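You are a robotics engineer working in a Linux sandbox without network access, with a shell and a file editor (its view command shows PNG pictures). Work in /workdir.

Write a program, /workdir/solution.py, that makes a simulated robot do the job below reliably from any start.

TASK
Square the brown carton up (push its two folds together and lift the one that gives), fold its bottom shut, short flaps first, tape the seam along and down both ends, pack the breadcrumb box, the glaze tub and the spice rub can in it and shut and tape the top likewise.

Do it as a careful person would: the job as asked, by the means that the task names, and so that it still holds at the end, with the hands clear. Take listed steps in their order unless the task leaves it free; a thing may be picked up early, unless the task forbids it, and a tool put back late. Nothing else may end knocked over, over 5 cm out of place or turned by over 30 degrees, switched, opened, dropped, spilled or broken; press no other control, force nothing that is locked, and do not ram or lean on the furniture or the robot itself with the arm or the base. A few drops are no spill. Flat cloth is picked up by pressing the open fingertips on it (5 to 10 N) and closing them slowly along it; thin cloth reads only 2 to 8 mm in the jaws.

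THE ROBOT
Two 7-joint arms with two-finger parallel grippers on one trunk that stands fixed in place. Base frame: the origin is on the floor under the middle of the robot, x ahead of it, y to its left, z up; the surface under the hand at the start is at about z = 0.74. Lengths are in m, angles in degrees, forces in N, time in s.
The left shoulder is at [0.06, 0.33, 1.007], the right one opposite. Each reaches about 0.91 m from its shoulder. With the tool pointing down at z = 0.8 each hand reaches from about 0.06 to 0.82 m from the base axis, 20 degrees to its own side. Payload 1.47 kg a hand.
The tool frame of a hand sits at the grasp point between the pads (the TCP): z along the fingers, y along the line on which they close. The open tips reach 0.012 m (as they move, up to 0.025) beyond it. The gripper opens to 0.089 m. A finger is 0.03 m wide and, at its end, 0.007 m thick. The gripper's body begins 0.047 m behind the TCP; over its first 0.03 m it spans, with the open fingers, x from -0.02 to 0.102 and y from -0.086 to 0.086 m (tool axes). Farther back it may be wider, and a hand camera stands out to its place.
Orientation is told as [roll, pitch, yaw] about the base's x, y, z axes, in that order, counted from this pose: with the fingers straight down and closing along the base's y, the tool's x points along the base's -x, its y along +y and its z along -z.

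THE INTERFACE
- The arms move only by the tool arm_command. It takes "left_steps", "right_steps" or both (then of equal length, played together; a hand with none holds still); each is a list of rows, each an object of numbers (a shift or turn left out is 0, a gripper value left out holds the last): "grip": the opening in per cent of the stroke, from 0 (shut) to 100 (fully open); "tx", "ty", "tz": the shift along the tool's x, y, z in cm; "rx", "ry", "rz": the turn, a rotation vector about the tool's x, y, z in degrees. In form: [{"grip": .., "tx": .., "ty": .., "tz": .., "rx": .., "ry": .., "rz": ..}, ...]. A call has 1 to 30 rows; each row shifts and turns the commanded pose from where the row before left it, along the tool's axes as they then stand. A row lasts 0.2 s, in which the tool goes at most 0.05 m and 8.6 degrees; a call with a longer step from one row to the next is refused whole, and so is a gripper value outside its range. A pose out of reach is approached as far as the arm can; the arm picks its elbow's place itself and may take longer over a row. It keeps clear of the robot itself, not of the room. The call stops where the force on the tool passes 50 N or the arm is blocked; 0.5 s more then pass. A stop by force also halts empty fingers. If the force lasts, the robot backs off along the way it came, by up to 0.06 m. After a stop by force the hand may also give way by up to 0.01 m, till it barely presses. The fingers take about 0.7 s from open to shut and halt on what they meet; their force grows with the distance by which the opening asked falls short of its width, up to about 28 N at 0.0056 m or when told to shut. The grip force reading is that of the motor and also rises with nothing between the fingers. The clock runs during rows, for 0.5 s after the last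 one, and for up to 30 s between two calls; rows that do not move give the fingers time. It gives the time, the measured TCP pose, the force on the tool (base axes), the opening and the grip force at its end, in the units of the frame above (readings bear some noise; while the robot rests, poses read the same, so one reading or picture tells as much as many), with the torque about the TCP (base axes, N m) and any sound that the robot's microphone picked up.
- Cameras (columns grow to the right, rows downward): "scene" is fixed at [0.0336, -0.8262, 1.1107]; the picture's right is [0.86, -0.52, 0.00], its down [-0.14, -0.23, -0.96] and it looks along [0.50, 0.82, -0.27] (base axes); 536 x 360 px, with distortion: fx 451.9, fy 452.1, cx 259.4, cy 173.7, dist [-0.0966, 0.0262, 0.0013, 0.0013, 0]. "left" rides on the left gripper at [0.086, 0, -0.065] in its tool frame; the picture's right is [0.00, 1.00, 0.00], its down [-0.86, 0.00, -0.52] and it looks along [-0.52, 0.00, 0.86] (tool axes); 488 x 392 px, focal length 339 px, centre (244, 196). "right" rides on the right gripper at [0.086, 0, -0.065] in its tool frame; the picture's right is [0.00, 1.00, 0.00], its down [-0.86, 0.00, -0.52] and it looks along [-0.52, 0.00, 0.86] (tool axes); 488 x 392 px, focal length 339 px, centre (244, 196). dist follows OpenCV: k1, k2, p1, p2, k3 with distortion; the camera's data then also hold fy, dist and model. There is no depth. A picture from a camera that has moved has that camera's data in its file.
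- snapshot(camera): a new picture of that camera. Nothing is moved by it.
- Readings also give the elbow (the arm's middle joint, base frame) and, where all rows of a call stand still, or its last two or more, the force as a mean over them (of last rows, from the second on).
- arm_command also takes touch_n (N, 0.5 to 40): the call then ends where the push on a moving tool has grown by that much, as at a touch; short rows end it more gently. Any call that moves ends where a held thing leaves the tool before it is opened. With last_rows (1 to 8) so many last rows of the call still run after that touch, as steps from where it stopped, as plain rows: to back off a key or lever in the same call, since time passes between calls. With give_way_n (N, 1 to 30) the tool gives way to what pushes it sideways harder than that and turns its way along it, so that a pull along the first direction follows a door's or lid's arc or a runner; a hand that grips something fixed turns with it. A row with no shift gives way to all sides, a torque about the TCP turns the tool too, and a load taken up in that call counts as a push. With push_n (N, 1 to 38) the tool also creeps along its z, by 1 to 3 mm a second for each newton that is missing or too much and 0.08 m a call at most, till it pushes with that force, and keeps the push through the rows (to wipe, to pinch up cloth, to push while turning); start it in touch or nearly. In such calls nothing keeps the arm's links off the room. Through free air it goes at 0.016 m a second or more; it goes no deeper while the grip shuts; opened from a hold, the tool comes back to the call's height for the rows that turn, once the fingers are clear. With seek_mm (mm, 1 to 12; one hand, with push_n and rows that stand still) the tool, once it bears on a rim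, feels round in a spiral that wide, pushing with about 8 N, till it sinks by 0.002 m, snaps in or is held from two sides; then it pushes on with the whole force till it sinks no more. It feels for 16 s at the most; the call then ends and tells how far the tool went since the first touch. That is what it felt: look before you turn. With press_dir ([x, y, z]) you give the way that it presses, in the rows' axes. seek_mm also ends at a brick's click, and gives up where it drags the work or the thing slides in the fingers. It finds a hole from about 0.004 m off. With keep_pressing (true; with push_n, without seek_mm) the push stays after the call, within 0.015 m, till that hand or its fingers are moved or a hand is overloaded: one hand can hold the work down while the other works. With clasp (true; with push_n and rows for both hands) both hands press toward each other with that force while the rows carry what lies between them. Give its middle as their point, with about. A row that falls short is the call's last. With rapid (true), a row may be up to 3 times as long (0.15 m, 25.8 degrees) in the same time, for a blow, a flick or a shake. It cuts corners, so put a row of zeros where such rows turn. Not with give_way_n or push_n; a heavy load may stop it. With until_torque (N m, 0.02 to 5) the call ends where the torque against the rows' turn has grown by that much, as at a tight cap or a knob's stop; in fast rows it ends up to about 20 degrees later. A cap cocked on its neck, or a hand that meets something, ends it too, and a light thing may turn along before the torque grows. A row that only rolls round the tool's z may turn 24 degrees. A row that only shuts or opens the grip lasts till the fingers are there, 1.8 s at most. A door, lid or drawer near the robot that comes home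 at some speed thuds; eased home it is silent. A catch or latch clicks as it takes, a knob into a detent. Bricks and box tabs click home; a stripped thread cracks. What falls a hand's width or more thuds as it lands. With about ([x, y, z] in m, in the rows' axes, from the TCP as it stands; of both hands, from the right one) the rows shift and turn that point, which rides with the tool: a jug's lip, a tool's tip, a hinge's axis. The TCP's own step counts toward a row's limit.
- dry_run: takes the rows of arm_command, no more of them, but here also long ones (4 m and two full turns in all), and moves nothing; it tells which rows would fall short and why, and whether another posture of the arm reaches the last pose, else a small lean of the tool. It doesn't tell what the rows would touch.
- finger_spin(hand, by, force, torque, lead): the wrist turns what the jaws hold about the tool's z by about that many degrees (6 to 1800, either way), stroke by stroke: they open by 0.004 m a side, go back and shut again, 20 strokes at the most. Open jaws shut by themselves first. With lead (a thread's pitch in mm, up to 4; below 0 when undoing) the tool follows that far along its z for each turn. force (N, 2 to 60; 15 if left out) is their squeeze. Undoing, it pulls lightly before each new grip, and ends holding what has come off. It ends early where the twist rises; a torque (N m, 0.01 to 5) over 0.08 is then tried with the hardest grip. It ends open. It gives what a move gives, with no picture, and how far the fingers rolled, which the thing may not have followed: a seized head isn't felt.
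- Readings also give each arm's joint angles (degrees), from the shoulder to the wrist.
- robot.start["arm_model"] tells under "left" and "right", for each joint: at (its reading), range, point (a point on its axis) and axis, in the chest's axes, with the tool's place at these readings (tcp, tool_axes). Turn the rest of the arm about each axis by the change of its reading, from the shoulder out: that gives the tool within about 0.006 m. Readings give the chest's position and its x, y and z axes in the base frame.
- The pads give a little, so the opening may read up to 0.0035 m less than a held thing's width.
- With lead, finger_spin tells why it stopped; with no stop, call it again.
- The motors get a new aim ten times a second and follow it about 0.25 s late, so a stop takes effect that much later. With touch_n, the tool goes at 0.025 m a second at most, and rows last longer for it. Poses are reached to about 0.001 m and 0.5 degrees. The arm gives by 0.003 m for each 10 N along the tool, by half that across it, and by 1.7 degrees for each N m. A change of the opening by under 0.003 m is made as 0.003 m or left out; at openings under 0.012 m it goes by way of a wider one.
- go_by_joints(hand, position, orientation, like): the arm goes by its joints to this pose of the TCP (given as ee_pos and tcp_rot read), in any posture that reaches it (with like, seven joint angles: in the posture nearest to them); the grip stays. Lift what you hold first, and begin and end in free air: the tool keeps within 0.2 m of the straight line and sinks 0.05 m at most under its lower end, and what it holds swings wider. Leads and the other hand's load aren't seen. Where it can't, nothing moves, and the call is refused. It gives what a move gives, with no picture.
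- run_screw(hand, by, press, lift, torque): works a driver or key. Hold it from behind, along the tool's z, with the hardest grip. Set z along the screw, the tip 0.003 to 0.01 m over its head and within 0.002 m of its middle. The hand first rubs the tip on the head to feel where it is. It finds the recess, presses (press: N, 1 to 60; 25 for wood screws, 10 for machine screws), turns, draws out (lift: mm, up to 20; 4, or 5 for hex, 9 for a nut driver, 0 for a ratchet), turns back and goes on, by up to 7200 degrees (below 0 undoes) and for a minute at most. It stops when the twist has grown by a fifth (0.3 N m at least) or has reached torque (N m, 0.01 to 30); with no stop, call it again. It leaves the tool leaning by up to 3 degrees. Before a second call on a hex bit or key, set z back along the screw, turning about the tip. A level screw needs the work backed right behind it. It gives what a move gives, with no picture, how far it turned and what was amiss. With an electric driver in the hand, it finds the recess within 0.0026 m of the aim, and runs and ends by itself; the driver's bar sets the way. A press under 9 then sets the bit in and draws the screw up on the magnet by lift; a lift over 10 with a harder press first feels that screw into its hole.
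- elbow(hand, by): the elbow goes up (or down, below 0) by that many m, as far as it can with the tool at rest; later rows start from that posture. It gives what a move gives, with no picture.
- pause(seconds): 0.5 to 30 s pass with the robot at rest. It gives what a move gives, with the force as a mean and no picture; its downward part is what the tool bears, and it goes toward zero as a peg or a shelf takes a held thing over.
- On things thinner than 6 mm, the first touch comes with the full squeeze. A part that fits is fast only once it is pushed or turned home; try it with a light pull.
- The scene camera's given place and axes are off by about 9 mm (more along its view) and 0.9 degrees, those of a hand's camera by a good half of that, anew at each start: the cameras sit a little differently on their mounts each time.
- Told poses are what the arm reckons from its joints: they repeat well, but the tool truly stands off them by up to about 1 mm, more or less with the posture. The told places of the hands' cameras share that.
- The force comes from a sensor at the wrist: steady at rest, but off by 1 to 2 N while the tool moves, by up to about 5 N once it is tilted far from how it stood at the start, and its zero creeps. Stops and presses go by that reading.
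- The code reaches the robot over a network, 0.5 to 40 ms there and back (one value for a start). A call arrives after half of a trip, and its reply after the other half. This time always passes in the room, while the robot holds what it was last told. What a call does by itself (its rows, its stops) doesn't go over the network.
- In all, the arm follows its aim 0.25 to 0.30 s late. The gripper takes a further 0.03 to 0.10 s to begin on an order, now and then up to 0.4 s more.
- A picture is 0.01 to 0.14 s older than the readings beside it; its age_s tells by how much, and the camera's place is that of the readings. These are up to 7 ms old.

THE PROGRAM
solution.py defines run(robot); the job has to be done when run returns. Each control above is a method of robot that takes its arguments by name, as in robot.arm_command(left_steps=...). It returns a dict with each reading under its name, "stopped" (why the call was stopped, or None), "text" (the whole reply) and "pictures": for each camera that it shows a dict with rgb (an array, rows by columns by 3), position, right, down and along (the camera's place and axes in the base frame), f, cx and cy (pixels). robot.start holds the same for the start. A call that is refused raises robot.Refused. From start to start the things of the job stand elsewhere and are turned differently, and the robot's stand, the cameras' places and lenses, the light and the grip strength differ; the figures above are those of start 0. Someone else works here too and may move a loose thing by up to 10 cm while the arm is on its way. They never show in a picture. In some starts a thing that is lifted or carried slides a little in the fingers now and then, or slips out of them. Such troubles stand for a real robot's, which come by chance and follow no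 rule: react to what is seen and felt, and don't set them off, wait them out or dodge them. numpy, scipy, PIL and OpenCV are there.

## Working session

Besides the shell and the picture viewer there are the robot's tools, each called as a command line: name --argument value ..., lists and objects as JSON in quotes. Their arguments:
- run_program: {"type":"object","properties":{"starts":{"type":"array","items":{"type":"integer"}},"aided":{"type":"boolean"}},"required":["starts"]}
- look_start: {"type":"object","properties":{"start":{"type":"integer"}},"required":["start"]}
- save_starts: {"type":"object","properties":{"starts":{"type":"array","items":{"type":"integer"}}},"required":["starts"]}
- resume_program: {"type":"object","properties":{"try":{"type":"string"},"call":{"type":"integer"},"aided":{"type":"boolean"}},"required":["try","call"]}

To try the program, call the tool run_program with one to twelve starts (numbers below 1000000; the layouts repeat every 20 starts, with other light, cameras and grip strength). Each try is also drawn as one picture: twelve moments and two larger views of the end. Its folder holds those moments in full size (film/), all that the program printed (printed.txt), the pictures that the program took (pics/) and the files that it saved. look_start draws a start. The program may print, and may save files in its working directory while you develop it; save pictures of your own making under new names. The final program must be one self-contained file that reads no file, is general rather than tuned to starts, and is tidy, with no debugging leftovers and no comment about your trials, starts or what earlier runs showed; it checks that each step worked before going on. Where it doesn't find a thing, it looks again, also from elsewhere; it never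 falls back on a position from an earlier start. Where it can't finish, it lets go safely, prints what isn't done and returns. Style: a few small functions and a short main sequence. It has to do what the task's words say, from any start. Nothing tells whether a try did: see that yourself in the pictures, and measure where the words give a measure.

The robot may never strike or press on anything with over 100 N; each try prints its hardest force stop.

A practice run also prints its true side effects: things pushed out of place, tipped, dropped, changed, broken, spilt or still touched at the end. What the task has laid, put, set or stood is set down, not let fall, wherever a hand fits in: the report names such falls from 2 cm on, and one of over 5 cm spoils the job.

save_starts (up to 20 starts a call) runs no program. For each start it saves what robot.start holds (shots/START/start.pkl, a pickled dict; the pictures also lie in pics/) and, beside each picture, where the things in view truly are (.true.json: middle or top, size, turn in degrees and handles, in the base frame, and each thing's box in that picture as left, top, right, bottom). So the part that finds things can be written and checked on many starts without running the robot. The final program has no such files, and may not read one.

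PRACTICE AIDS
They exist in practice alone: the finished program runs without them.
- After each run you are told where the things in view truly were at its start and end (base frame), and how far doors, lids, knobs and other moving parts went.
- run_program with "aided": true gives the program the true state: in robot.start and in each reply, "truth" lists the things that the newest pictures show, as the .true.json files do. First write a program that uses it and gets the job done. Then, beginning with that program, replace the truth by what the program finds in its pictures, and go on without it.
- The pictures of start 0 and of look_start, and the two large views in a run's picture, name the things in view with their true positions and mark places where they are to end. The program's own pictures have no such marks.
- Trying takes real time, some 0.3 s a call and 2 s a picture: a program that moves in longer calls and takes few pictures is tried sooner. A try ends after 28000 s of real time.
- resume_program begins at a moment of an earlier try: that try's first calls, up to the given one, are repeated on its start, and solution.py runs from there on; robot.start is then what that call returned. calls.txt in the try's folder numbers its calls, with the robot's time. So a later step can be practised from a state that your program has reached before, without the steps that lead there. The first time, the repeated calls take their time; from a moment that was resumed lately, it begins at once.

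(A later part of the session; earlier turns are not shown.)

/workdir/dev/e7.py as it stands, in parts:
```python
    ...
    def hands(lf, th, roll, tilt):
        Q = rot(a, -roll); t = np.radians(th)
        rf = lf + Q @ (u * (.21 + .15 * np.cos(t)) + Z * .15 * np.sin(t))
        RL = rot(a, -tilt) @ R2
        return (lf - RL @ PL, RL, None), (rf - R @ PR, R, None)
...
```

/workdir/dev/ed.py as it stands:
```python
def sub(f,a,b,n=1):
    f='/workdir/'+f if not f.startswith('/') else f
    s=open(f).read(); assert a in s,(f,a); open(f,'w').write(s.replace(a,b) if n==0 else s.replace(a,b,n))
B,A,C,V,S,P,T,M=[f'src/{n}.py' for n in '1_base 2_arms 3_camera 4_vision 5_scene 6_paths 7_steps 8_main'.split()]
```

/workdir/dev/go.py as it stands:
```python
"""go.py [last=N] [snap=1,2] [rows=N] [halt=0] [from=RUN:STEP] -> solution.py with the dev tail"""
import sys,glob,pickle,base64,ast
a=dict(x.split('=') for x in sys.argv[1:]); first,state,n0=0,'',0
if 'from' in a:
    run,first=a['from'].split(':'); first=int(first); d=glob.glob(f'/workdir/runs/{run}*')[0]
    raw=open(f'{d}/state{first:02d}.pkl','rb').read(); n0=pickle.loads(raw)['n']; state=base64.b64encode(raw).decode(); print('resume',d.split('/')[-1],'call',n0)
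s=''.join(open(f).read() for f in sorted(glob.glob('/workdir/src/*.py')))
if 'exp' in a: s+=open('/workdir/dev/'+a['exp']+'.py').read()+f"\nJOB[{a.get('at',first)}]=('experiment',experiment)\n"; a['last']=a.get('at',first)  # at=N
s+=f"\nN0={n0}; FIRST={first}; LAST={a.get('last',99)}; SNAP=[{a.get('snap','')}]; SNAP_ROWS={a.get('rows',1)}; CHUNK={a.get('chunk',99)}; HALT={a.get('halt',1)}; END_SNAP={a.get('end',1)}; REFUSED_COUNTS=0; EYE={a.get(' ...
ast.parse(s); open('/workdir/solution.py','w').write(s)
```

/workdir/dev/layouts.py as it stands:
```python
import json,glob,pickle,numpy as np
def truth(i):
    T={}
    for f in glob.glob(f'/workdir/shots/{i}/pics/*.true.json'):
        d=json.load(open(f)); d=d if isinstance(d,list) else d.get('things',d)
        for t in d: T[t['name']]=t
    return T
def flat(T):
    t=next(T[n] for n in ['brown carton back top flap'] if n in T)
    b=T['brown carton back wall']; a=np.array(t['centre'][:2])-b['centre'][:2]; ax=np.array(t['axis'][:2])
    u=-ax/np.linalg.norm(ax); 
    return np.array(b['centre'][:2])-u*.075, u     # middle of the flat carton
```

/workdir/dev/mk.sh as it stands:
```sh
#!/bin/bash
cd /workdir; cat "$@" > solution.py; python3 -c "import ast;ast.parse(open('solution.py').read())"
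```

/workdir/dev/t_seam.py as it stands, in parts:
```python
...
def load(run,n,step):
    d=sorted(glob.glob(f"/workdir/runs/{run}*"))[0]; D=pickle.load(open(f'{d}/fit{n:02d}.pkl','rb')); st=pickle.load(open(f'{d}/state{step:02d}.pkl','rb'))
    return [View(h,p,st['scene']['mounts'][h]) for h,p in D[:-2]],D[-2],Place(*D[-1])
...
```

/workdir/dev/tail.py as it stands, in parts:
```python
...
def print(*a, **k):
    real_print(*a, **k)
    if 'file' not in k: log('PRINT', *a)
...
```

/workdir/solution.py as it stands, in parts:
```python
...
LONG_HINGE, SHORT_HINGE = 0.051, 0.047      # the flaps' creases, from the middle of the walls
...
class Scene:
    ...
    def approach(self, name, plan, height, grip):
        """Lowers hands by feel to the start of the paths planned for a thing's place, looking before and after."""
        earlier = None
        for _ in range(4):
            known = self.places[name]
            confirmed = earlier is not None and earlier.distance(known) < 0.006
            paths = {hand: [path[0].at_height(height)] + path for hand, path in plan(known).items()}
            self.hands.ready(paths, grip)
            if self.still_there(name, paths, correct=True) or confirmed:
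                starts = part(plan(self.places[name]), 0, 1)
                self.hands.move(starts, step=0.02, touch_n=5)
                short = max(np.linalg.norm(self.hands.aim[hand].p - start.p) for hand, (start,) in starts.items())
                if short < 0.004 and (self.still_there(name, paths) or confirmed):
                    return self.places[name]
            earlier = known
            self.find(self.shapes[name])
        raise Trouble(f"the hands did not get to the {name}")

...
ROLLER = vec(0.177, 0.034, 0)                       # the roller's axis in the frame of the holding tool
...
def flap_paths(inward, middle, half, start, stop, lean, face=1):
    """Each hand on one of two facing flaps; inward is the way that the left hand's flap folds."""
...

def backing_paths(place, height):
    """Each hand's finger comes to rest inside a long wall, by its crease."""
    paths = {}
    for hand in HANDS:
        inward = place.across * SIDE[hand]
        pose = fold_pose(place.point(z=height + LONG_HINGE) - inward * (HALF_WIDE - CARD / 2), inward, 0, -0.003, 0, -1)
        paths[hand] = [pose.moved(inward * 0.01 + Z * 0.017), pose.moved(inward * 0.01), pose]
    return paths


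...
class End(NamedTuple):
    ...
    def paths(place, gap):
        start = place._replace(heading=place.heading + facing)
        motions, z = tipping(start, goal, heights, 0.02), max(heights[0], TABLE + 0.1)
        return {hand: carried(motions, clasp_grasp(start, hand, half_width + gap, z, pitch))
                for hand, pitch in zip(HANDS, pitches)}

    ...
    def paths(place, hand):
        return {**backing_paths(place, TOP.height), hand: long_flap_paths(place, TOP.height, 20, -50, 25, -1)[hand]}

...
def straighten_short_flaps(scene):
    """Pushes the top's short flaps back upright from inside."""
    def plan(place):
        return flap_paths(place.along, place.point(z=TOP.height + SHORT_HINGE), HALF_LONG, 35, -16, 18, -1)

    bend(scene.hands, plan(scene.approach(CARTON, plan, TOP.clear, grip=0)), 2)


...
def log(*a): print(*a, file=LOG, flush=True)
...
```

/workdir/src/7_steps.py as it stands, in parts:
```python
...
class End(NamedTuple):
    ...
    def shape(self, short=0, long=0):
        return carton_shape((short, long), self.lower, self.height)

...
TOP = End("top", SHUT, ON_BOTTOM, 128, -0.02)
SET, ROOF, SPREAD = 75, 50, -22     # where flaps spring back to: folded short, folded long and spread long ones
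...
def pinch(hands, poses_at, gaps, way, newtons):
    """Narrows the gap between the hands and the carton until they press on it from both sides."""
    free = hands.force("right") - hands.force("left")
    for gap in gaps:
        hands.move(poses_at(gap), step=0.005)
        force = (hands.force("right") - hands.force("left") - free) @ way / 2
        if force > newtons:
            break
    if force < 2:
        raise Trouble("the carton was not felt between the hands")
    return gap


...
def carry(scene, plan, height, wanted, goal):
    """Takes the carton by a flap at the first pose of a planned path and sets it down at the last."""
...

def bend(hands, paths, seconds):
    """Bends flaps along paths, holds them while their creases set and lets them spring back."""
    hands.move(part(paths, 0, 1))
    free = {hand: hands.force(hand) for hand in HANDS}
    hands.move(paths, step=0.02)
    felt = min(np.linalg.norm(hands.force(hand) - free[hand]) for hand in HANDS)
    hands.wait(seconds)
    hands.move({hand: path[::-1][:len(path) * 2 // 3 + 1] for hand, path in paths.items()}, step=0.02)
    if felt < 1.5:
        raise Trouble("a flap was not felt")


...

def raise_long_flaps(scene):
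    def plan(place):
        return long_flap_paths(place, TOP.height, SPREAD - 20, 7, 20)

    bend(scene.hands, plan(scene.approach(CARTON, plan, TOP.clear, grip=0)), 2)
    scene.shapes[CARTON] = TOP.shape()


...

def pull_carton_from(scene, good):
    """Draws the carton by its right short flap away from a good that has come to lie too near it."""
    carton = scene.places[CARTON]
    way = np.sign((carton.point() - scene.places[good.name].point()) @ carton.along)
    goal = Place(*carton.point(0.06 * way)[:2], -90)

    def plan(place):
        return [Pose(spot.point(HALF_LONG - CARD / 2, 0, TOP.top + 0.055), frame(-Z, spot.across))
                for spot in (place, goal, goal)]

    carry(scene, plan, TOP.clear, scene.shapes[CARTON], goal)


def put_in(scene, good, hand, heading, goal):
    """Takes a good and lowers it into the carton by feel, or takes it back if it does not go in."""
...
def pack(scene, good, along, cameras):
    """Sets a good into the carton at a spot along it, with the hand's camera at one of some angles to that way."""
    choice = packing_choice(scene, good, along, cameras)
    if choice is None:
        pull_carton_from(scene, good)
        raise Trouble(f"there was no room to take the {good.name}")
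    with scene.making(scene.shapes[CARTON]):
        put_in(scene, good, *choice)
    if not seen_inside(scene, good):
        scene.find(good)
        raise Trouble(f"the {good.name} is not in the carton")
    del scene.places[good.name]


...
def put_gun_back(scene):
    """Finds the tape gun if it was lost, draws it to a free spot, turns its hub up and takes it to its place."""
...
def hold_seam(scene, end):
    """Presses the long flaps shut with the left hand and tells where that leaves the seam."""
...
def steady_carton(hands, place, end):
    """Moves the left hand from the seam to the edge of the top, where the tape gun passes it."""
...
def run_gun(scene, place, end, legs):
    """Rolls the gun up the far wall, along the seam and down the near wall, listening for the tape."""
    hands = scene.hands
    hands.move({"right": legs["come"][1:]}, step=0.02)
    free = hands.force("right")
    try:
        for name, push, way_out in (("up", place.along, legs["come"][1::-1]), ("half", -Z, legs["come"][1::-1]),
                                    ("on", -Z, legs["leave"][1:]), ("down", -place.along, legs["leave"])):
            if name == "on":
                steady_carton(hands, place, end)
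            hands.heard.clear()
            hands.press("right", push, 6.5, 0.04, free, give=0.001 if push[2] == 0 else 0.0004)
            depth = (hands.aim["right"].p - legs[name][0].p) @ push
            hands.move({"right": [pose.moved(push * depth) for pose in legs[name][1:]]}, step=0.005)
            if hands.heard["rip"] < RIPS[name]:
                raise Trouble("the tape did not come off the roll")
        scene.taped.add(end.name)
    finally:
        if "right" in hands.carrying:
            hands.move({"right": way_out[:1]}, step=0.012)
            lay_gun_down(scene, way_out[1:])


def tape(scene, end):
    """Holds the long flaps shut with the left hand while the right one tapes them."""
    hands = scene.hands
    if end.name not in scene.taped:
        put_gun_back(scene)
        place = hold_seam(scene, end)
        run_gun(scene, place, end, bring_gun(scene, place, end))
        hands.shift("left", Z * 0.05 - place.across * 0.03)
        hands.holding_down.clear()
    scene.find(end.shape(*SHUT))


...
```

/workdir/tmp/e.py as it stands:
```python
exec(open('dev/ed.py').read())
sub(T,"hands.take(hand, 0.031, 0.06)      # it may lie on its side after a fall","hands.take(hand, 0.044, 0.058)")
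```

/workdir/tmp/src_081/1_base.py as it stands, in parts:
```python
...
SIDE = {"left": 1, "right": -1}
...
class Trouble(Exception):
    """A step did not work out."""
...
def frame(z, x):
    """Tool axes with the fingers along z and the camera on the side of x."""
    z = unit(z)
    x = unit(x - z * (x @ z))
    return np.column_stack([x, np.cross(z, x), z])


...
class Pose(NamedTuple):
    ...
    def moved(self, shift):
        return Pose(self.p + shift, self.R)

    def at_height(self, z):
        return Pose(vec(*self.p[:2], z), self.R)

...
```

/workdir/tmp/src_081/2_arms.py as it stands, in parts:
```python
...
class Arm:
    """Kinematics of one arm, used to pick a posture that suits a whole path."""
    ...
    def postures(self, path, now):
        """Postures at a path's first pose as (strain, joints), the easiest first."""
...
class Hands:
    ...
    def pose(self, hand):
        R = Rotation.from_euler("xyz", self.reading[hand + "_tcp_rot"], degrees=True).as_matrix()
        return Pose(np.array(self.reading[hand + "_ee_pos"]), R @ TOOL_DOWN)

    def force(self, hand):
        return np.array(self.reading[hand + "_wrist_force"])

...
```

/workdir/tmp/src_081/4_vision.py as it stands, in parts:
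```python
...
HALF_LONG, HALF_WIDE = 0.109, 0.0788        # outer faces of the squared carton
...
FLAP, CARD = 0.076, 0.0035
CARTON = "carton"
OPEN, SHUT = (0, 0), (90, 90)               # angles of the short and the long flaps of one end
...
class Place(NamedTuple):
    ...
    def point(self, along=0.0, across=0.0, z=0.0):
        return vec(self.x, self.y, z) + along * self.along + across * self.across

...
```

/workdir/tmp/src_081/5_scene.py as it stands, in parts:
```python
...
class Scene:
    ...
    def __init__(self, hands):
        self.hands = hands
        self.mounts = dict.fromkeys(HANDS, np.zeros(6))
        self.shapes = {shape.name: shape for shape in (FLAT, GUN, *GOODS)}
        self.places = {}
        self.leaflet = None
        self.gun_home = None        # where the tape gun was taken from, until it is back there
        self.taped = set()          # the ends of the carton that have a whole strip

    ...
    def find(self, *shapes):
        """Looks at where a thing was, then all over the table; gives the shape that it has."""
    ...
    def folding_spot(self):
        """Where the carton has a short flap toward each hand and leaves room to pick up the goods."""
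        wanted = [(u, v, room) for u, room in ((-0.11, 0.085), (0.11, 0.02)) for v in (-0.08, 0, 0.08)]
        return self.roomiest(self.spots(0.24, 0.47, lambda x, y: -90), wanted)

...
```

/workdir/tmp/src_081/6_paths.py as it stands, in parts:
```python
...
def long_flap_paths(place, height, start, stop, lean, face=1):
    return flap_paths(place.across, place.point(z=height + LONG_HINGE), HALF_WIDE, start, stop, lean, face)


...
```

```bash
cd /workdir; python3 - <<'E'
exec(open('dev/ed.py').read())
sub(T,'''def raise_long_flaps(scene):
    def plan(place):
        return long_flap_paths(place, TOP.height, SPREAD - 20, 7, 20)
''','''def raise_long_flaps(scene):
    """Comes down well outside the spread flaps' edges and bends them back upright."""
    def plan(place):
        return {hand: [path[0].moved(-place.across * SIDE[hand] * 0.012)] + path
                for hand, path in long_flap_paths(place, TOP.height, SPREAD - 20, 7, 12).items()}
''')
sub(T,'''    free = hands.force("right")
    try:
        for name, push, way_out in (("up", place.along, legs["come"][1::-1]), ("half", -Z, legs["come"][1::-1]),
                                    ("on", -Z, legs["leave"][1:]), ("down", -place.along, legs["leave"])):
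            if name == "on":
                steady_carton(hands, place, end)
''','''    free = hands.force("right")
    try:
        for name, push in (("up", place.along), ("half", -Z), ("on", -Z), ("down", -place.along)):
            way_out = {"on": legs["leave"][1:], "down": legs["leave"]}.get(name, legs["come"][1::-1])
            if name == "on":
                steady_carton(hands, place, end)
''')
sub(T,'''                raise Trouble("the tape did not come off the roll")
        scene.taped.add(end.name)
''','''                raise Trouble("the tape did not come off the roll")
            if name == "up" and depth > 0.01:       # the wall was felt late: the carton stands nearer than it looked
                legs = {leg: [pose.moved(push * (depth - 0.007)) for pose in poses] for leg, poses in legs.items()}
        scene.taped[end.name] = True
''')
sub(T,'''    if end.name not in scene.taped:
        put_gun_back(scene)
        place = hold_seam(scene, end)
''','''    if not scene.taped.get(end.name):
        put_gun_back(scene)
        if end.name in scene.taped:     # a broken-off pass may have shifted the carton
            scene.find(end.shape(SET, ROOF), end.shape(*SHUT))
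        scene.taped[end.name] = False
        place = hold_seam(scene, end)
''')
sub(S,'''        self.taped = set()          # the ends of the carton that have a whole strip''','''        self.taped = {}             # for each end of the carton that was begun, whether its strip is whole''')
E
grep -n "taped" src/*.py dev/*.py | cut -c1-150; sed -n '/^def move_gun/,/^# -* taping/p' src/7_steps.py; sed -n '300,316p' runs/081_start80/calls.txt | awk '{printf "%s %s %s | ", $1,$2,substr($4,1,4)}'; cat src/4_vision.py | sed -n '/^def best_fit/,/^def guesses/p'
```

```text
src/5_scene.py:60:        self.taped = {}             # for each end of the carton that was begun, whether its strip is whole
src/7_steps.py:14:    leftmost: float     # y of the place where it is taped, on a narrow table
src/7_steps.py:512:        scene.taped[end.name] = True
src/7_steps.py:522:    if not scene.taped.get(end.name):
src/7_steps.py:524:        if end.name in scene.taped:     # a broken-off pass may have shifted the carton
src/7_steps.py:526:        scene.taped[end.name] = False
def move_gun(scene, plan, goal):
    hands = scene.hands
    path = plan(scene.approach(GUN.name, plan, BOTTOM.clear, grip=55))
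    hands.take("right", 0.017, 0.032)
    hands.move(part(path, 1, -1), step=0.02, touch_n=28)
    hands.move(part(path, -1), touch_n=10)
    hands.release("right", 0.023)
    scene.places[GUN.name] = goal


def shift_gun(scene, free, goal):
    """Takes a flat gun to a goal, turning it at a free spot on the way."""
    def paths(gun, camera, unwind):
        headings = sweep(gun.heading, gun.heading + (goal.heading - gun.heading) % 360 - unwind, 60)
        stops = [gun, *(free._replace(heading=heading) for heading in headings), goal]
        return shifting_path(scene.shapes[GUN.name], stops, camera)

    move_gun(scene, easiest(scene, paths, itertools.product((1, -1), (0, 360))), goal)


def put_gun_back(scene):
    """Finds the tape gun if it was lost, draws it to a free spot, turns its hub up and takes it to its place."""
    home = scene.gun_home
    if home is None:
        return
    scene.find(scene.shapes[CARTON])
    free = Place(min(scene.leaflet.foot(-0.2) - 0.21, 0.5), min(scene.places[CARTON].y - 0.28, -0.39), home.heading)
    reverse = Place(free.x - 0.05, free.y - 0.03, 200)
    for _ in range(2 * ATTEMPTS):
        expected, stance, gun = scene.places[GUN.name], scene.find(*GUN_STANCES), scene.places[GUN.name]
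        way = free.point() - gun.point()
        if np.linalg.norm(gun.point() - expected.point()) > 0.12:
            continue        # it may lie half out of these views
        if stance is GUN and gun.distance(home) < 0.03:
            scene.gun_home = None
            return
        if way[1] < -0.07 or abs(way[0]) > 0.16:
            drag_gun(scene, [vec(scene.leaflet.line[0], 1, 0) * min(way[1], 0), way])
        elif stance.foot is not None:
            drag_gun(scene, [gun.across * -0.1 * np.sign(stance.foot[0, 1])])
        elif stance is GUN_OVER and gun.distance(reverse) < 0.05:
            move_gun(scene, lambda gun: {"right": overturning_path(gun)}, free)
        else:
            shift_gun(scene, free, home if stance is GUN else reverse)
    raise Trouble("the tape gun does not lie as it did")


# ---------------------------------------------------------------- taping
300 537.5 arm_ | 301 542.1 go_b | 302 542.1 snap | 303 544.2 arm_ | 304 550.5 go_b | 305 550.5 snap | 306 552.8 arm_ | 307 557.6 go_b | 308 557.6 snap | 309 559.4 arm_ | 310 565.8 go_b | 311 567.5 arm_ | 312 567.5 snap | 313 571.2 arm_ | 314 571.2 snap | 315 572.9 arm_ | 316 579.0 arm_ | def best_fit(views, shapes, starts):
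    """The shape and the place that explain the views best, as (likeness, shape, place)."""
    places = [(shape, refine(views, shape, refine(views, shape, start))) for shape in shapes for start in starts]
    return max([(likeness(views, *fit), *fit) for fit in places], key=lambda fit: fit[0], default=(0, None, None))


def seam_line(view, place, top):
    """The place nearby that lies best on the thin line between the shut flaps, and that line's contrast."""
    light, alongs = np.log(tints(view)[2]), np.arange(-0.09, 0.1, 0.006)

    def contrast(spot):
        middles = spot.point(z=top) + np.outer(alongs, spot.along)
        left, line, right = view.sample(light, [middles + spot.across * off for off in (-0.003, 0, 0.003)])
        return np.minimum(np.abs(line - left), np.abs(line - right)).clip(0, 0.25).mean()

    spots = [Place(*place.point(0, shift)[:2], place.heading + twist)
             for shift in np.arange(-0.016, 0.016, 0.0005) for twist in np.arange(-7, 7, 0.4)]
    return max((contrast(spot), spot) for spot in spots)[::-1]
```

```bash
cd /workdir; python3 - <<'E'
import pickle,glob,numpy as np
ns={}; exec(''.join(open(f).read() for f in sorted(glob.glob('src/*.py'))),ns)
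st=pickle.load(open('runs/082_start80/state06.pkl','rb')); sc=st['scene']
print({k:(v if k not in('shapes',) else list(v)) for k,v in sc.items()}, st['clear'])
sc['shapes']['carton']=('Shape',tuple(ns['TOP'].shape(0,ns['SPREAD'])))
sc['places']['carton']=('Place',(0.369,-0.115,-90.))
del sc['places'][ns['BOX'].name]
sc['taped']={'bottom':True}; st['n']=308
pickle.dump(st,open('runs/082_start80/state12.pkl','wb'))
# posture check of the changed paths for near and far cartons
class R: pass
start=dict(st['model']); Arm,Place,TOP,SIDE=[ns[k] for k in('Arm','Place','TOP','SIDE')]
arms={h:Arm(start,h) for h in SIDE}; now={'left':np.array([22,-2,17,100,1,82,-138.]),'right':np.array([1,-7,-1,107,0,81,-3.])}
for x in (.33,.37,.47):
  for y in (-.06,-.13,-.21):
    p=Place(x,y,-90); o=f'{x} {y}'
    old=ns['long_flap_paths'](p,TOP.height,-42,7,20)
    new={h:[q[0].moved(-p.across*SIDE[h]*.012)]+q for h,q in ns['long_flap_paths'](p,TOP.height,-42,7,12).items()}
    stra=ns['flap_paths'](p.along,p.point(z=TOP.height+ns['SHORT_HINGE']),ns['HALF_LONG'],35,-16,18,-1)
    for nm,ps in (('old',old),('new',new),('str',stra)):
        o+=f' | {nm}'
        for h,path in ps.items():
            r=arms[h].postures(ns['round_trip'](h,[path[0].at_height(TOP.clear)]+path),now[h]); o+=' %.1f'%(r[0][0] if r else 99)
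    print(o)
E
python3 dev/go.py from=082_start80:12 last=15 snap=12,14 rows=4 halt=0 end=0 shows=0
```

```text
{'mounts': {'left': array([-0.00206564, -0.00017906,  0.00493545, -0.00115327,  0.00036411,
       -0.00350105]), 'right': array([ 3.21737494e-05,  8.33481784e-04, -4.88831166e-03,  8.68702653e-03,
        8.05283919e-03,  7.84025862e-03])}, 'shapes': ['carton', 'tape gun', 'breadcrumb box', 'glaze tub', 'spice rub can'], 'places': {'carton': ('Place', (np.float64(0.3984231319784201), np.float64(-0.08212823436775084), np.float64(-161.34001360671786))), 'tape gun': ('Place', (np.float64(0.40646501661099954), np.float64(-0.45711858908135505), np.float64(36.95718002123291))), 'breadcrumb box': ('Place', (np.float64(0.24860546366306804), np.float64(0.148206518539358), np.float64(-13.33177601432907))), 'glaze tub': ('Place', (np.float64(0.4845610095034023), np.float64(0.16626597077081084), np.float64(-97.5))), 'spice rub can': ('Place', (np.float64(0.38884498925261124), np.float64(0.2105361869230339), np.float64(-97.5)))}, 'leaflet': ('Leaflet', (array([-0.00742804,  0.60279566]), (np.float64(-0.41737851731093834), np.float64(0.05017026438917684)))), 'gun_home': None, 'taped': set()} {'left': np.float64(1.0437500000000002), 'right': np.float64(1.0437500000000002)}
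0.33 -0.06 | old 0.0 0.0 | new 0.0 0.0 | str 0.7 0.2
0.33 -0.13 | old 0.8 0.0 | new 0.1 0.0 | str 0.7 0.4
0.33 -0.21 | old 99.0 0.0 | new 99.0 0.0 | str 0.7 0.4
0.37 -0.06 | old 0.0 0.0 | new 0.0 0.0 | str 0.7 0.2
0.37 -0.13 | old 0.1 0.0 | new 0.1 0.0 | str 0.7 0.2
0.37 -0.21 | old 99.0 0.0 | new 28.2 0.0 | str 0.7 0.2
0.47 -0.06 | old 0.0 1.5 | new 0.0 0.1 | str 0.7 0.2
0.47 -0.13 | old 0.2 0.0 | new 0.2 0.0 | str 0.7 0.2
0.47 -0.21 | old 1.5 0.0 | new 1.4 0.0 | str 0.7 0.2
resume 082_start80 call 308
```

```bash
cd /workdir; python3 - <<'E'
exec(open('dev/ed.py').read())
sub(T,'''def pull_carton_from(scene, good):
    """Draws the carton by its right short flap away from a good that has come to lie too near it."""
    carton = scene.places[CARTON]
    way = np.sign((carton.point() - scene.places[good.name].point()) @ carton.along)
    goal = Place(*carton.point(0.06 * way)[:2], -90)

    def plan(place):
        return [Pose(spot.point(HALF_LONG - CARD / 2, 0, TOP.top + 0.055), frame(-Z, spot.across))
                for spot in (place, goal, goal)]

    carry(scene, plan, TOP.clear, scene.shapes[CARTON], goal)


''','')
sub(T,'''def bend(hands, paths, seconds):''','''def slide(scene, goal):
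    """Draws the open carton along by its right short flap."""
    def plan(place):
        return [Pose(spot.point(HALF_LONG - CARD / 2, 0, TOP.top + 0.055), frame(-Z, spot.across))
                for spot in (place, goal, goal)]

    carry(scene, plan, TOP.clear, scene.shapes[CARTON], goal)


def bend(hands, paths, seconds):''')
sub(T,'''    if choice is None:
        pull_carton_from(scene, good)
''','''    if choice is None:
        carton = scene.places[CARTON]
        away = np.sign((carton.point() - scene.places[good.name].point()) @ carton.along)
        slide(scene, Place(*carton.point(0.06 * away)[:2], -90))
''')
sub(T,'''7, 12).items()}

''','''7, 12).items()}

    if scene.places[CARTON].y < -0.175:     # too far over for the left hand
        slide(scene, scene.folding_spot())
''')
E
cat > dev/x7.py <<'E'
def experiment(scene):
    if 'slid' not in DEV:
        DEV['slid'] = 1; slide(scene, Place(0.37, -0.19, -90))
    raise_long_flaps(scene)
E
python3 dev/go.py from=082_start80:12 exp=x7 at=14 snap=12,14 rows=4 halt=0 end=0 shows=0
```

```text
resume 082_start80 call 308
```

resume_program --try "081_start80" --call 308 --aided true

```text
start 80: the program ran to its end; ended at 1189 s after 443 calls; force stops 0; side effects: none; picture: runs/083_start80/film.png
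truly, at the start (base frame, m): breadcrumb box middle [0.248, 0.148, 0.76], turned 167.0 degrees; brown carton inside top [0.32, -0.034, 0.818], turned -80.0 degrees; glaze tub middle [0.482, 0.167, 0.761], turned 135.0 degrees; spice rub can middle [0.387, 0.211, 0.758], turned 71.0 degrees; brown carton back top flap middle [0.477, -0.159, 0.751], turned to 0.0 degrees (shut 90.0, open 0.0); brown carton back wall middle [0.39, -0.174, 0.751], turned to 178.0 degrees (shut 90.0, open 0.0); brown carton right top flap middle [0.478, -0.189, 0.744], turned to -0.0 degrees (shut 90.0, open 0.0); brown carton right wall middle [0.395, -0.204, 0.744], turned to 2.0 degrees (shut 90.0, open 0.0); brown carton back bottom flap middle [0.302, -0.189, 0.751], turned to 0.0 degrees (shut 90.0, open 0.0); brown carton front top flap middle [0.452, -0.011, 0.742], turned to 0.0 degrees (shut 90.0, open 0.0); brown carton right bottom flap middle [0.311, -0.218, 0.744], turned to -0.0 degrees (shut 90.0, open 0.0); brown carton left top flap middle [0.443, 0.018, 0.748], turned to 0.0 degrees (shut 90.0, open 0.0); brown carton left wall middle [0.359, 0.004, 0.748], turned to 2.0 degrees (shut 90.0, open 0.0); carton leaflet middle [0.703, -0.194, 0.873], turned -90.0 degrees; brown carton front bottom flap middle [0.277, -0.041, 0.742], turned to 0.0 degrees (shut 90.0, open 0.0); brown carton left bottom flap middle [0.275, -0.011, 0.748], turned to 0.0 degrees (shut 90.0, open 0.0)
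truly, at the end (base frame, m): brown carton middle [0.448, -0.115, 0.792], turned -90.0 degrees; breadcrumb box middle [0.372, -0.118, 0.764], turned 0.0 degrees; glaze tub middle [0.487, 0.172, 0.761], turned 135.0 degrees; spice rub can middle [0.387, 0.211, 0.758], turned 71.0 degrees; brown carton left top flap middle [0.372, -0.011, 0.877], turned to 1.0 degrees (shut 90.0, open 0.0); brown carton right top flap middle [0.37, -0.21, 0.875], turned to 20.6 degrees (shut 90.0, open 0.0); brown carton front top flap middle [0.462, -0.115, 0.879], turned to -21.2 degrees (shut 90.0, open 0.0); brown carton left wall middle [0.372, -0.01, 0.792], turned to 87.7 degrees (shut 90.0, open 0.0); brown carton back top flap middle [0.28, -0.119, 0.879], turned to -22.0 degrees (shut 90.0, open 0.0); brown carton right wall middle [0.37, -0.224, 0.792], turned to 87.7 degrees (shut 90.0, open 0.0); red tape gun middle [0.406, -0.455, 0.769], turned 36.0 degrees
truly, parts that move: brown carton back top flap turns from 90 (shut) to 0 (open) degrees: 0 at the start, -44.9 to 3.4 on the way, -22 at the end; brown carton back wall turns from 90 (shut) to 0 (open) degrees: 178 at the start, 45 to 178 on the way, 92.3 at the end; brown carton right top flap turns from 90 (shut) to 0 (open) degrees: -0 at the start, -0 to 32.9 on the way, 20.6 at the end; brown carton right wall turns from 90 (shut) to 0 (open) degrees: 2 at the start, 2 to 135 on the way, 87.7 at the end; brown carton back bottom flap turns from 90 (shut) to 0 (open) degrees: 0 at the start, -2 to 90.3 on the way, 89.9 at the end; brown carton front top flap turns from 90 (shut) to 0 (open) degrees: 0 at the start, -43 to 1.5 on the way, -21.2 at the end; brown carton right bottom flap turns from 90 (shut) to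 0 (open) degrees: -0 at the start, -0 to 134.3 on the way, 89.7 at the end; brown carton left top flap turns from 90 (shut) to 0 (open) degrees: 0 at the start, 0 to 3.9 on the way, 1 at the end
Broke off: the hands did not get to the carton.
Trying to pack the glaze tub: the glaze tub is not in the carton.
Broke off: the hands did not get to the carton.
Trying to pack the glaze tub: the glaze tub is not in the carton.
Broke off: the hands did not get to the carton.
Trying to pack the glaze tub: the glaze tub is not in the carton.
Broke off: the hands did not get to the carton.
Trying to pack the glaze tub: the glaze tub is not in the carton.
Broke off: the hands did not get to the carton.
Trying to pack the glaze tub: the glaze tub is not in the carton.
Not done: pack the glaze tub; pack the spice rub can; experiment; fold the top's short flaps; turn the top's seam to the tape gun; fold the top's long flaps; tape the top; put the tape gun back
```

```bash
cd /workdir; grep -v "go_by_joints\|snap left\|snap right\|withdraw" runs/083_start80/log.txt | head -32 | cut -c1-330; ls runs/083_start80/pics | grep scene.png | head -12 | tr '\n' ' '
```

```text
==== 12 pack the glaze tub (after call 308)
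311 568.5 pack>put_in>ready left=5 |L [0.485 0.162 0.87 ] F[-0.5 -0.5 0.2] w75.2 |R [0.419 -0.33  1.179] F[-0.5 0.2 -0.6] w39.6
   FIT#1 pack>put_in>still_there glaze tub[0/1] 0.92 [  0.485   0.163 -97.5  ] from [  0.485   0.166 -97.5  ] (1 views 0.1s) TRUE [0.482, 0.167, 0.761] yaw=135.0 tilt=0
313 572.2 pack>put_in left=4 touch_n=5 |L [0.486 0.16 0.791] F[-0.3 0.1 0.1] w75.2 |R [0.419 -0.33  1.179] F[-0.4 0.1 -0.6] w39.6
314 snap scene  mid=[ 0.371 -0.115  0.792] yaw=-91.0 tilt=90 bb=90 bt=-22 bW=92 ft=-21 lt=1 lW=88 rt=19 rW=88
   FIT#2 pack>put_in>still_there glaze tub[0/1] 0.90 [  0.484   0.16  -97.5  ] from [  0.485   0.164 -97.5  ] (1 views 0.1s) TRUE [0.482, 0.167, 0.761] yaw=135.0 tilt=0
316 573.9 pack>put_in>take>shift left=1 |L [0.486 0.16 0.791] F[-0.6 -0.4 0.2] w53.2 |R [0.419 -0.33  1.179] F[-0.4 0.2 -0.6] w39.6 GRIP20.5
317 580.5 pack>put_in left=30 |L [0.389 -0.129 0.99 ] F[-0.2 -0.5 -0.7] w53.2 |R [0.419 -0.33  1.179] F[-0.4 0.4 -0.5] w39.6
318 snap scene  mid=[ 0.371 -0.115  0.792] yaw=-91.0 tilt=90 bb=90 bt=-22 bW=92 ft=-21 lt=1 lW=88 rt=19 rW=88
319 581.8 pack>put_in left=4 |L [0.37 -0.178 0.991] F[0.1 -0.3 -0.8] w53.2 |R [0.419 -0.33  1.179] F[-0.2 0.2 -0.6] w39.6
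320 snap scene  mid=[ 0.371 -0.115  0.792] yaw=-91.0 tilt=90 bb=90 bt=-22 bW=92 ft=-21 lt=1 lW=88 rt=19 rW=88
321 583.8 pack>put_in left=26 touch_n=3.5 |L [0.37 -0.178 0.963] F[0. -0.4 0.1] w53.2 |R [0.419 -0.33  1.179] F[-0.3 0.2 -0.5] w39.6 STOP stopped in row 5 (left hand): the force on the tool changed by as much as was asked; the commanded pose now lies on the row's line, as far along as the tool got
322 snap scene  mid=[ 0.37  -0.115  0.793] yaw=-91.0 tilt=90 bb=90 bt=-22 bW=92 ft=-21 lt=1 lW=88 rt=20 rW=88
323 590.1 pack>put_in left=29 |L [0.485 0.161 0.991] F[-0.4 -0.4 -0.9] w53.2 |R [0.419 -0.33  1.179] F[-0.2 0.3 -0.6] w39.6
324 snap scene  mid=[ 0.37  -0.115  0.792] yaw=-91.0 tilt=90 bb=90 bt=-22 bW=92 ft=-21 lt=1 lW=88 rt=20 rW=88
325 599.1 pack>put_in>let_go left=5 touch_n=4 |L [0.485 0.16 0.791] F[-0.8 -0.3 0.7] w53.2 |R [0.419 -0.33  1.179] F[-0.4 0.5 -0.4] w39.6 STOP stopped in row 5 (left hand): the force on the tool changed by as much as was asked; the commanded pose now lies on the row's line, as far along as the tool got
326 snap scene  mid=[ 0.37  -0.115  0.792] yaw=-91.0 tilt=90 bb=90 bt=-22 bW=92 ft=-21 lt=1 lW=88 rt=20 rW=88
327 600.0 pack>put_in>let_go>release>shift left=1 |L [0.485 0.16 0.791] F[-0.4 -0.4 0.2] w65.1 |R [0.419 -0.33  1.179] F[-0.2 0.4 -0.5] w39.6
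328 601.1 pack>put_in>let_go left=3 |L [0.485 0.155 0.82 ] F[-0.5 -0.2 0.1] w65.1 |R [0.419 -0.33  1.179] F[-0.5 0.5 -0.5] w39.6
332 611.8 pack>put_in>straighten_short_flaps>ready left=6 right=6 |L [0.369 -0.039 0.971] F[0.2 -0.8 0.3] w0.0 |R [0.368 -0.191 0.971] F[-0.3 0.4 -0.3] w0.0
   FIT#3 pack>put_in>straighten_short_flaps>still_there carton[0/1] 0.85 [  0.374  -0.118 -90.036] from [  0.369  -0.115 -90.   ] (2 views 0.1s) TRUE  mid=[ 0.37  -0.115  0.792] yaw=-91.0 tilt=90 bb=90 bt=-22 bW=92 fb=90 ft=-21 lb=90 lt=1 lW=88 rb=90 rt=20 rW=88
335 614.2 pack>put_in>straighten_short_flaps left=4 right=4 touch_n=5 |L [0.369 -0.039 0.936] F[-0.4 -0.7 0.7] w0.0 |R [0.369 -0.19  0.938] F[-0.4 0.5 -0.1] w0.0 STOP stopped in row 3 (right hand): the force on the tool changed by as much as was asked; the commanded pose now lies on the row's line, as far along as the tool got
336 snap scene  mid=[ 0.371 -0.117  0.792] yaw=-90.0 tilt=90 bb=90 bt=-22 bW=92 fb=90 ft=-21 lb=90 lt=1 lW=88 rb=90 rt=21 rW=88
   FIT#4 pack>put_in>straighten_short_flaps>find>identify carton[0/1] 0.90 [  0.373  -0.119 -90.06 ] from [  0.369  -0.115 -90.   ] (2 views 0.1s) TRUE  mid=[ 0.371 -0.117  0.792] yaw=-90.0 tilt=90 bt=-22 bW=92 ft=-21 lb=90 lt=1 lW=88 rb=90 rt=21 rW=88
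   FIT#5 pack>put_in>straighten_short_flaps>find>identify carton[0/1] -0.04 [  0.468  -0.322 -93.645] from [  0.451  -0.361 -90.   ] (2 views 0.1s) TRUE  mid=[ 0.371 -0.117  0.792] yaw=-90.0 tilt=90 bt=-22 bW=92 ft=-21 lb=90 lt=1 lW=88 rb=90 rt=21 rW=88
   FIT#6 pack>put_in>straighten_short_flaps>find>identify carton[0/1] 0.89 [  0.372  -0.119 -90.16 ] from [   0.395   -0.114 -105.   ] (2 views 0.1s) TRUE  mid=[ 0.371 -0.117  0.792] yaw=-90.0 tilt=90 bt=-22 bW=92 ft=-21 lb=90 lt=1 lW=88 rb=90 rt=21 rW=88
   FIT#7 pack>put_in>straighten_short_flaps>find>identify carton[0/1] 0.56 [   0.956   -0.071 -192.387] from [   0.809   -0.082 -135.   ] (2 views 0.1s) TRUE  mid=[ 0.371 -0.117  0.792] yaw=-90.0 tilt=90 bt=-22 bW=92 ft=-21 lb=90 lt=1 lW=88 rb=90 rt=21 rW=88
   FIT#8 pack>put_in>straighten_short_flaps>find>identify carton[0/1] 0.64 [   0.496   -0.459 -171.324] from [   0.646   -0.248 -135.   ] (2 views 0.2s) TRUE  mid=[ 0.371 -0.117  0.792] yaw=-90.0 tilt=90 bt=-22 bW=92 ft=-21 lb=90 lt=1 lW=88 rb=90 rt=21 rW=88
   FIT#9 pack>put_in>straighten_short_flaps>find>identify carton[0/1] 0.89 [  0.372  -0.119 -90.47 ] from [   0.407   -0.395 -135.   ] (2 views 0.1s) TRUE  mid=[ 0.371 -0.117  0.792] yaw=-90.0 tilt=90 bt=-22 bW=92 ft=-21 lb=90 lt=1 lW=88 rb=90 rt=21 rW=88
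346 630.8 pack>put_in>straighten_short_flaps>ready left=5 right=5 |L [0.372 -0.044 0.971] F[0.1 -0.9 0.3] w0.0 |R [0.372 -0.195 0.971] F[-0.2 0.1 -0.2] w0.0
   FIT#10 pack>put_in>straighten_short_flaps>still_there carton[0/1] 0.85 [  0.373  -0.119 -89.839] from [  0.373  -0.119 -90.06 ] (2 views 0.1s) TRUE  mid=[ 0.371 -0.117  0.792] yaw=-90.0 tilt=90 bb=90 bt=-22 bW=92 fb=90 ft=-21 lb=90 lt=1 lW=88 rb=90 rt=21 rW=88
349 633.4 pack>put_in>straighten_short_flaps left=4 right=4 touch_n=5 |L [0.372 -0.043 0.931] F[-0.1 -0.7 0.4] w0.0 |R [0.373 -0.194 0.935] F[-0.4 0.6 0.8] w0.0 STOP stopped in row 3 (right hand): the force on the tool changed by as much as was asked; the commanded pose now lies on the row's line, as far along as the tool got
359_scene.png 363_scene.png 365_scene.png 367_scene.png 369_scene.png 371_scene.png 381_scene.png 395_scene.png 409_scene.png 423_scene.png 450_scene.png 454_scene.png 
```

```bash
cd /workdir; python3 - <<'E'
exec(open('dev/ed.py').read())
sub(P,'''def backing_paths(place, height):''','''def stand_off(paths, shift):
    """Begins the paths of two facing hands off the flaps' edges; the shift is the right hand's."""
    return {hand: [path[0].moved(-shift * SIDE[hand])] + path for hand, path in paths.items()}


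def backing_paths(place, height):''')
sub(T,'''        return {hand: [path[0].moved(-place.across * SIDE[hand] * 0.012)] + path
                for hand, path in long_flap_paths(place, TOP.height, SPREAD - 20, 7, 12).items()}
''','''        return stand_off(long_flap_paths(place, TOP.height, SPREAD - 20, 7, 12), place.across * 0.012)
''')
sub(T,'''    """Comes down well outside the spread flaps' edges and bends them back upright."""
''','''    """Bends the spread flaps back upright."""
''')
sub(T,'''        return flap_paths(place.along, place.point(z=TOP.height + SHORT_HINGE), HALF_LONG, 35, -16, 18, -1)
''','''        paths = flap_paths(place.along, place.point(z=TOP.height + SHORT_HINGE), HALF_LONG, 35, -14, 25, -1)
        return stand_off(paths, place.along * -0.02)
''')
E
cat > dev/x7.py <<'E'
def experiment(scene):
    try: straighten_short_flaps(scene)
    except Trouble as e:
        log('!!!! straighten', e)
        if 'felt' not in str(e): raise
    scene.find(scene.shapes[CARTON])
    slide(scene, Place(0.37, -0.19, -90))
    raise_long_flaps(scene)
E
python3 dev/go.py from=082_start80:12 exp=x7 at=12 halt=1 end=1 shows=0; sed -i 's/for _ in range(4):/for _ in range(2):/' solution.py
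```

```text
resume 082_start80 call 308
```

resume_program --try "081_start80" --call 308 --aided true

```text
start 80: the program ran to its end; ended at 654 s after 69 calls; force stops 0; side effects: none; picture: runs/084_start80/film.png
truly, at the start (base frame, m): breadcrumb box middle [0.248, 0.148, 0.76], turned 167.0 degrees; brown carton inside top [0.32, -0.034, 0.818], turned -80.0 degrees; glaze tub middle [0.482, 0.167, 0.761], turned 135.0 degrees; spice rub can middle [0.387, 0.211, 0.758], turned 71.0 degrees; brown carton back top flap middle [0.477, -0.159, 0.751], turned to 0.0 degrees (shut 90.0, open 0.0); brown carton back wall middle [0.39, -0.174, 0.751], turned to 178.0 degrees (shut 90.0, open 0.0); brown carton right top flap middle [0.478, -0.189, 0.744], turned to -0.0 degrees (shut 90.0, open 0.0); brown carton right wall middle [0.395, -0.204, 0.744], turned to 2.0 degrees (shut 90.0, open 0.0); brown carton back bottom flap middle [0.302, -0.189, 0.751], turned to 0.0 degrees (shut 90.0, open 0.0); brown carton front top flap middle [0.452, -0.011, 0.742], turned to 0.0 degrees (shut 90.0, open 0.0); brown carton right bottom flap middle [0.311, -0.218, 0.744], turned to -0.0 degrees (shut 90.0, open 0.0); brown carton left top flap middle [0.443, 0.018, 0.748], turned to 0.0 degrees (shut 90.0, open 0.0); brown carton left wall middle [0.359, 0.004, 0.748], turned to 2.0 degrees (shut 90.0, open 0.0); carton leaflet middle [0.703, -0.194, 0.873], turned -90.0 degrees; brown carton front bottom flap middle [0.277, -0.041, 0.742], turned to 0.0 degrees (shut 90.0, open 0.0); brown carton left bottom flap middle [0.275, -0.011, 0.748], turned to 0.0 degrees (shut 90.0, open 0.0)
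truly, at the end (base frame, m): brown carton middle [0.446, -0.113, 0.792], turned -92.0 degrees; glaze tub middle [0.482, 0.167, 0.761], turned 135.0 degrees; brown carton front top flap middle [0.449, -0.113, 0.881], turned to -4.4 degrees (shut 90.0, open 0.0); brown carton back top flap middle [0.29, -0.112, 0.882], turned to -3.7 degrees (shut 90.0, open 0.0); brown carton back wall middle [0.292, -0.112, 0.793], turned to 92.3 degrees (shut 90.0, open 0.0); brown carton right top flap middle [0.365, -0.219, 0.878], turned to -0.2 degrees (shut 90.0, open 0.0); brown carton left top flap middle [0.373, -0.005, 0.878], turned to -1.3 degrees (shut 90.0, open 0.0); brown carton front bottom flap middle [0.407, -0.111, 0.742], turned to 90.1 degrees (shut 90.0, open 0.0); brown carton back bottom flap middle [0.33, -0.114, 0.742], turned to 89.8 degrees (shut 90.0, open 0.0); brown carton right wall middle [0.365, -0.219, 0.793], turned to 87.7 degrees (shut 90.0, open 0.0); brown carton left wall middle [0.373, -0.006, 0.793], turned to 87.7 degrees (shut 90.0, open 0.0); carton leaflet middle [0.703, -0.194, 0.873], turned -90.0 degrees; red tape gun middle [0.406, -0.455, 0.769], turned 36.0 degrees
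truly, parts that move: brown carton back top flap turns from 90 (shut) to 0 (open) degrees: 0 at the start, -22 to 5.1 on the way, -3.7 at the end; brown carton back wall turns from 90 (shut) to 0 (open) degrees: 178 at the start, 92.3 to 178 on the way, 92.3 at the end; brown carton right top flap turns from 90 (shut) to 0 (open) degrees: -0 at the start, -23.7 to 19.2 on the way, -0.2 at the end; brown carton right wall turns from 90 (shut) to 0 (open) degrees: 2 at the start, 2 to 87.7 on the way, 87.7 at the end; brown carton back bottom flap turns from 90 (shut) to 0 (open) degrees: 0 at the start, 0 to 89.9 on the way, 89.8 at the end; brown carton front top flap turns from 90 (shut) to 0 (open) degrees: 0 at the start, -21.2 to 4.1 on the way, -4.4 at the end; brown carton right bottom flap turns from 90 (shut) to 0 (open) degrees: -0 at the start, -0 to 89.9 on the way, 89.8 at the end; brown carton left top flap turns from 90 (shut) to 0 (open) degrees: 0 at the start, -13.3 to 1.1 on the way, -1.3 at the end
```

```bash
cd /workdir; dev/mk.sh src/*.py; cp solution.py tmp/sol_085.py; cp -r src tmp/src_085; awk 'length>120' solution.py | wc -l; diff tmp/sol_081.py solution.py | grep -c '^[<>]'; sed -n '/^def run_gun/,/^# -* the job/p' solution.py
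```

```text
0
64
def run_gun(scene, place, end, legs):
    """Rolls the gun up the far wall, along the seam and down the near wall, listening for the tape."""
    hands = scene.hands
    hands.move({"right": legs["come"][1:]}, step=0.02)
    free = hands.force("right")
    try:
        for name, push in (("up", place.along), ("half", -Z), ("on", -Z), ("down", -place.along)):
            way_out = {"on": legs["leave"][1:], "down": legs["leave"]}.get(name, legs["come"][1::-1])
            if name == "on":
                steady_carton(hands, place, end)
            hands.heard.clear()
            hands.press("right", push, 6.5, 0.04, free, give=0.001 if push[2] == 0 else 0.0004)
            depth = (hands.aim["right"].p - legs[name][0].p) @ push
            hands.move({"right": [pose.moved(push * depth) for pose in legs[name][1:]]}, step=0.005)
            if hands.heard["rip"] < RIPS[name]:
                raise Trouble("the tape did not come off the roll")
            if name == "up" and depth > 0.01:       # the wall was felt late: the carton stands nearer than it looked
                legs = {leg: [pose.moved(push * (depth - 0.007)) for pose in poses] for leg, poses in legs.items()}
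        scene.taped[end.name] = True
    finally:
        if "right" in hands.carrying:
            hands.move({"right": way_out[:1]}, step=0.012)
            lay_gun_down(scene, way_out[1:])


def tape(scene, end):
    """Holds the long flaps shut with the left hand while the right one tapes them."""
    hands = scene.hands
    if not scene.taped.get(end.name):
        put_gun_back(scene)
        if end.name in scene.taped:     # a broken-off pass may have shifted the carton
            scene.find(end.shape(SET, ROOF), end.shape(*SHUT))
        scene.taped[end.name] = False
        place = hold_seam(scene, end)
        run_gun(scene, place, end, bring_gun(scene, place, end))
        hands.shift("left", Z * 0.05 - place.across * 0.03)
        hands.holding_down.clear()
    scene.find(end.shape(*SHUT))


# ---------------------------------------------------------------- the job
```

```bash
cd /workdir; python3 - <<'E'
exec(open('dev/ed.py').read())
sub(T,'''            depth = (hands.aim["right"].p - legs[name][0].p) @ push
''','''            start, pressed = legs[name][0], hands.pose("right")
            depth = (hands.aim["right"].p - start.p) @ push
''')
sub(T,'''            if name == "up" and depth > 0.01:       # the wall was felt late: the carton stands nearer than it looked
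                legs = {leg: [pose.moved(push * (depth - 0.007)) for pose in poses] for leg, poses in legs.items()}
''','''            late = (pressed.p - start.p + (pressed.R - start.R) @ ROLLER) @ push - 0.007
            if name == "up" and late > 0.003:       # the carton stands nearer than it looked
                legs = {leg: [pose.moved(push * late) for pose in poses] for leg, poses in legs.items()}
''')
E
dev/mk.sh src/*.py; cp solution.py tmp/sol_085.py; rm -r tmp/src_085; cp -r src tmp/src_085; awk 'length>120' solution.py | wc -l; sed -n '/^def run_gun/,/^def tape/p' solution.py | sed -n 6,24p; (CH=1 timeout 500 python3 dev/fake.py > tmp/fake_085.txt 2>&1 &) ; sleep 100; tail -c 900 tmp/fake_085.txt; sed -n 1,30p dev/fake.py | cut -c1-200; cmp solution.py tmp/sol_085.py
```

```text
0
    try:
        for name, push in (("up", place.along), ("half", -Z), ("on", -Z), ("down", -place.along)):
            way_out = {"on": legs["leave"][1:], "down": legs["leave"]}.get(name, legs["come"][1::-1])
            if name == "on":
                steady_carton(hands, place, end)
            hands.heard.clear()
            hands.press("right", push, 6.5, 0.04, free, give=0.001 if push[2] == 0 else 0.0004)
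            start, pressed = legs[name][0], hands.pose("right")
            depth = (hands.aim["right"].p - start.p) @ push
            hands.move({"right": [pose.moved(push * depth) for pose in legs[name][1:]]}, step=0.005)
            if hands.heard["rip"] < RIPS[name]:
                raise Trouble("the tape did not come off the roll")
            late = (pressed.p - start.p + (pressed.R - start.R) @ ROLLER) @ push - 0.007
            if name == "up" and late > 0.003:       # the carton stands nearer than it looked
                legs = {leg: [pose.moved(push * late) for pose in poses] for leg, poses in legs.items()}
        scene.taped[end.name] = True
    finally:
        if "right" in hands.carrying:
            hands.move({"right": way_out[:1]}, step=0.012)
 0 S=0.39 -0.11 F=0.37 -0.11 W=0.40 -0.05 -157 6R:4 8L:11 18R:4 t=672 b(0.25,0.15)R-13>180/4s g(0.48,0.17)L-90>90/5s s(0.39,0.21)L-45>-90/0s
 1 S=0.44 -0.17 F=0.41 -0.13 W=0.44 -0.11 -167 8LEAFl6:20 18R:4 t=672 b(0.47,0.09)L10>0/0s g(0.63,0.36)L90>90/5s s(0.36,0.25)L-45>-90/0s
 2 S=0.38 -0.11 F=0.36 -0.12 W=0.39 -0.06 -157 1L:5 6R:4 8L:14 16L:5 18R:4 t=663 b(0.27,0.13)L66>0/4s g(0.44,0.13)L-90>90/6s s(0.43,0.24)L-45>-90/0s
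 3 S=0.48 -0.11 F=0.46 -0.13 W=0.49 -0.11 -172 t=638 b(0.41,0.24)L-94>0/0s g(0.40,0.09)L0>90/4s s(0.60,0.10)L-45>-90/1s
"""kinematic stand-in for the robot: checks code and postures over the 20 layouts"""
import warnings; warnings.simplefilter('ignore')
import sys,pickle,glob,time,traceback
sys.path.insert(0,'/workdir/dev')
from layouts import truth,flat
for f in sorted(glob.glob('/workdir/src/*.py')): exec(compile(open(f).read(),f,'exec'))
import os; VERB=os.environ.get('V'); LIM=float(os.environ.get('LIM',4)); STEPS=eval(os.environ.get('STEPS','range(99)'))
GUNS={0:(.45,-.43,10),2:(.40,-.46,10),4:(.53,-.40,10),6:(.54,-.44,10),8:(.42,-.42,20),10:(.42,-.4,10),11:(.47,-.42,36),16:(.47,-.40,10),17:(.623,-.383,5),18:(.5,-.45,20),19:(.55,-.36,10)}
class Fake:
    class Refused(Exception): pass
    def __init__(s,i):
        s.start=pickle.load(open(f'/workdir/shots/{i}/start.pkl','rb')); s.A={h:Arm(s.start,h) for h in HANDS}
        s.q={h:np.array(s.start[h+'_joint angles']) for h in HANDS}; s.P={h:s.A[h].forward(s.q[h])[0] for h in HANDS}; s.t=0; s.near=s.handle=1; s.gun=0; s.why={}; s.worst={h:0 for h in HANDS}; s.g=di
        s.start=dict(s.start,**s.reply())
    def reply(s):
        r=dict(t=s.t,stopped=None,text='heard: rip, rip, rip, rip, rip')
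        for h in HANDS:
            r[h+'_ee_pos']=s.P[h].p; r[h+'_tcp_rot']=Rotation.from_matrix(s.P[h].R@TOOL_DOWN).as_euler('xyz',degrees=True)
            r[h+'_joint angles']=s.q[h]; r[h+'_wrist_force']=s.P[h].p*0+np.random.randn(3)*30; r[h+'_grip_width']=s.g[h]
        return r
    def arm_command(s,**k):
        for i in range(30):
            for h,r in [(h,k[h+'_steps'][i]) for h in HANDS if i<len(k.get(h+'_steps',[]))]:
                d=vec(r['tx'],r['ty'],r['tz'])/100; w=vec(r['rx'],r['ry'],r['rz']); assert np.linalg.norm(d)<=.05 and np.linalg.norm(w)<=8.6
                P=s.P[h]; s.P[h]=Pose(P.p+P.R@d,P.R@Rotation.from_rotvec(w,degrees=True).as_matrix())
                q=s.A[h].solve(s.P[h],s.q[h],.03)
                if q is None: raise Trouble(f'{h} out of reach at {s.P[h].p.round(3)} q={s.q[h].round()}')
                s.q[h]=q; s.see(h,'rows')
        s.t+=.5+.2*max(len(k.get(h+'_steps',[])) for h in HANDS); return s.reply()
    def pause(s,seconds): s.t+=seconds; return s.reply()
```

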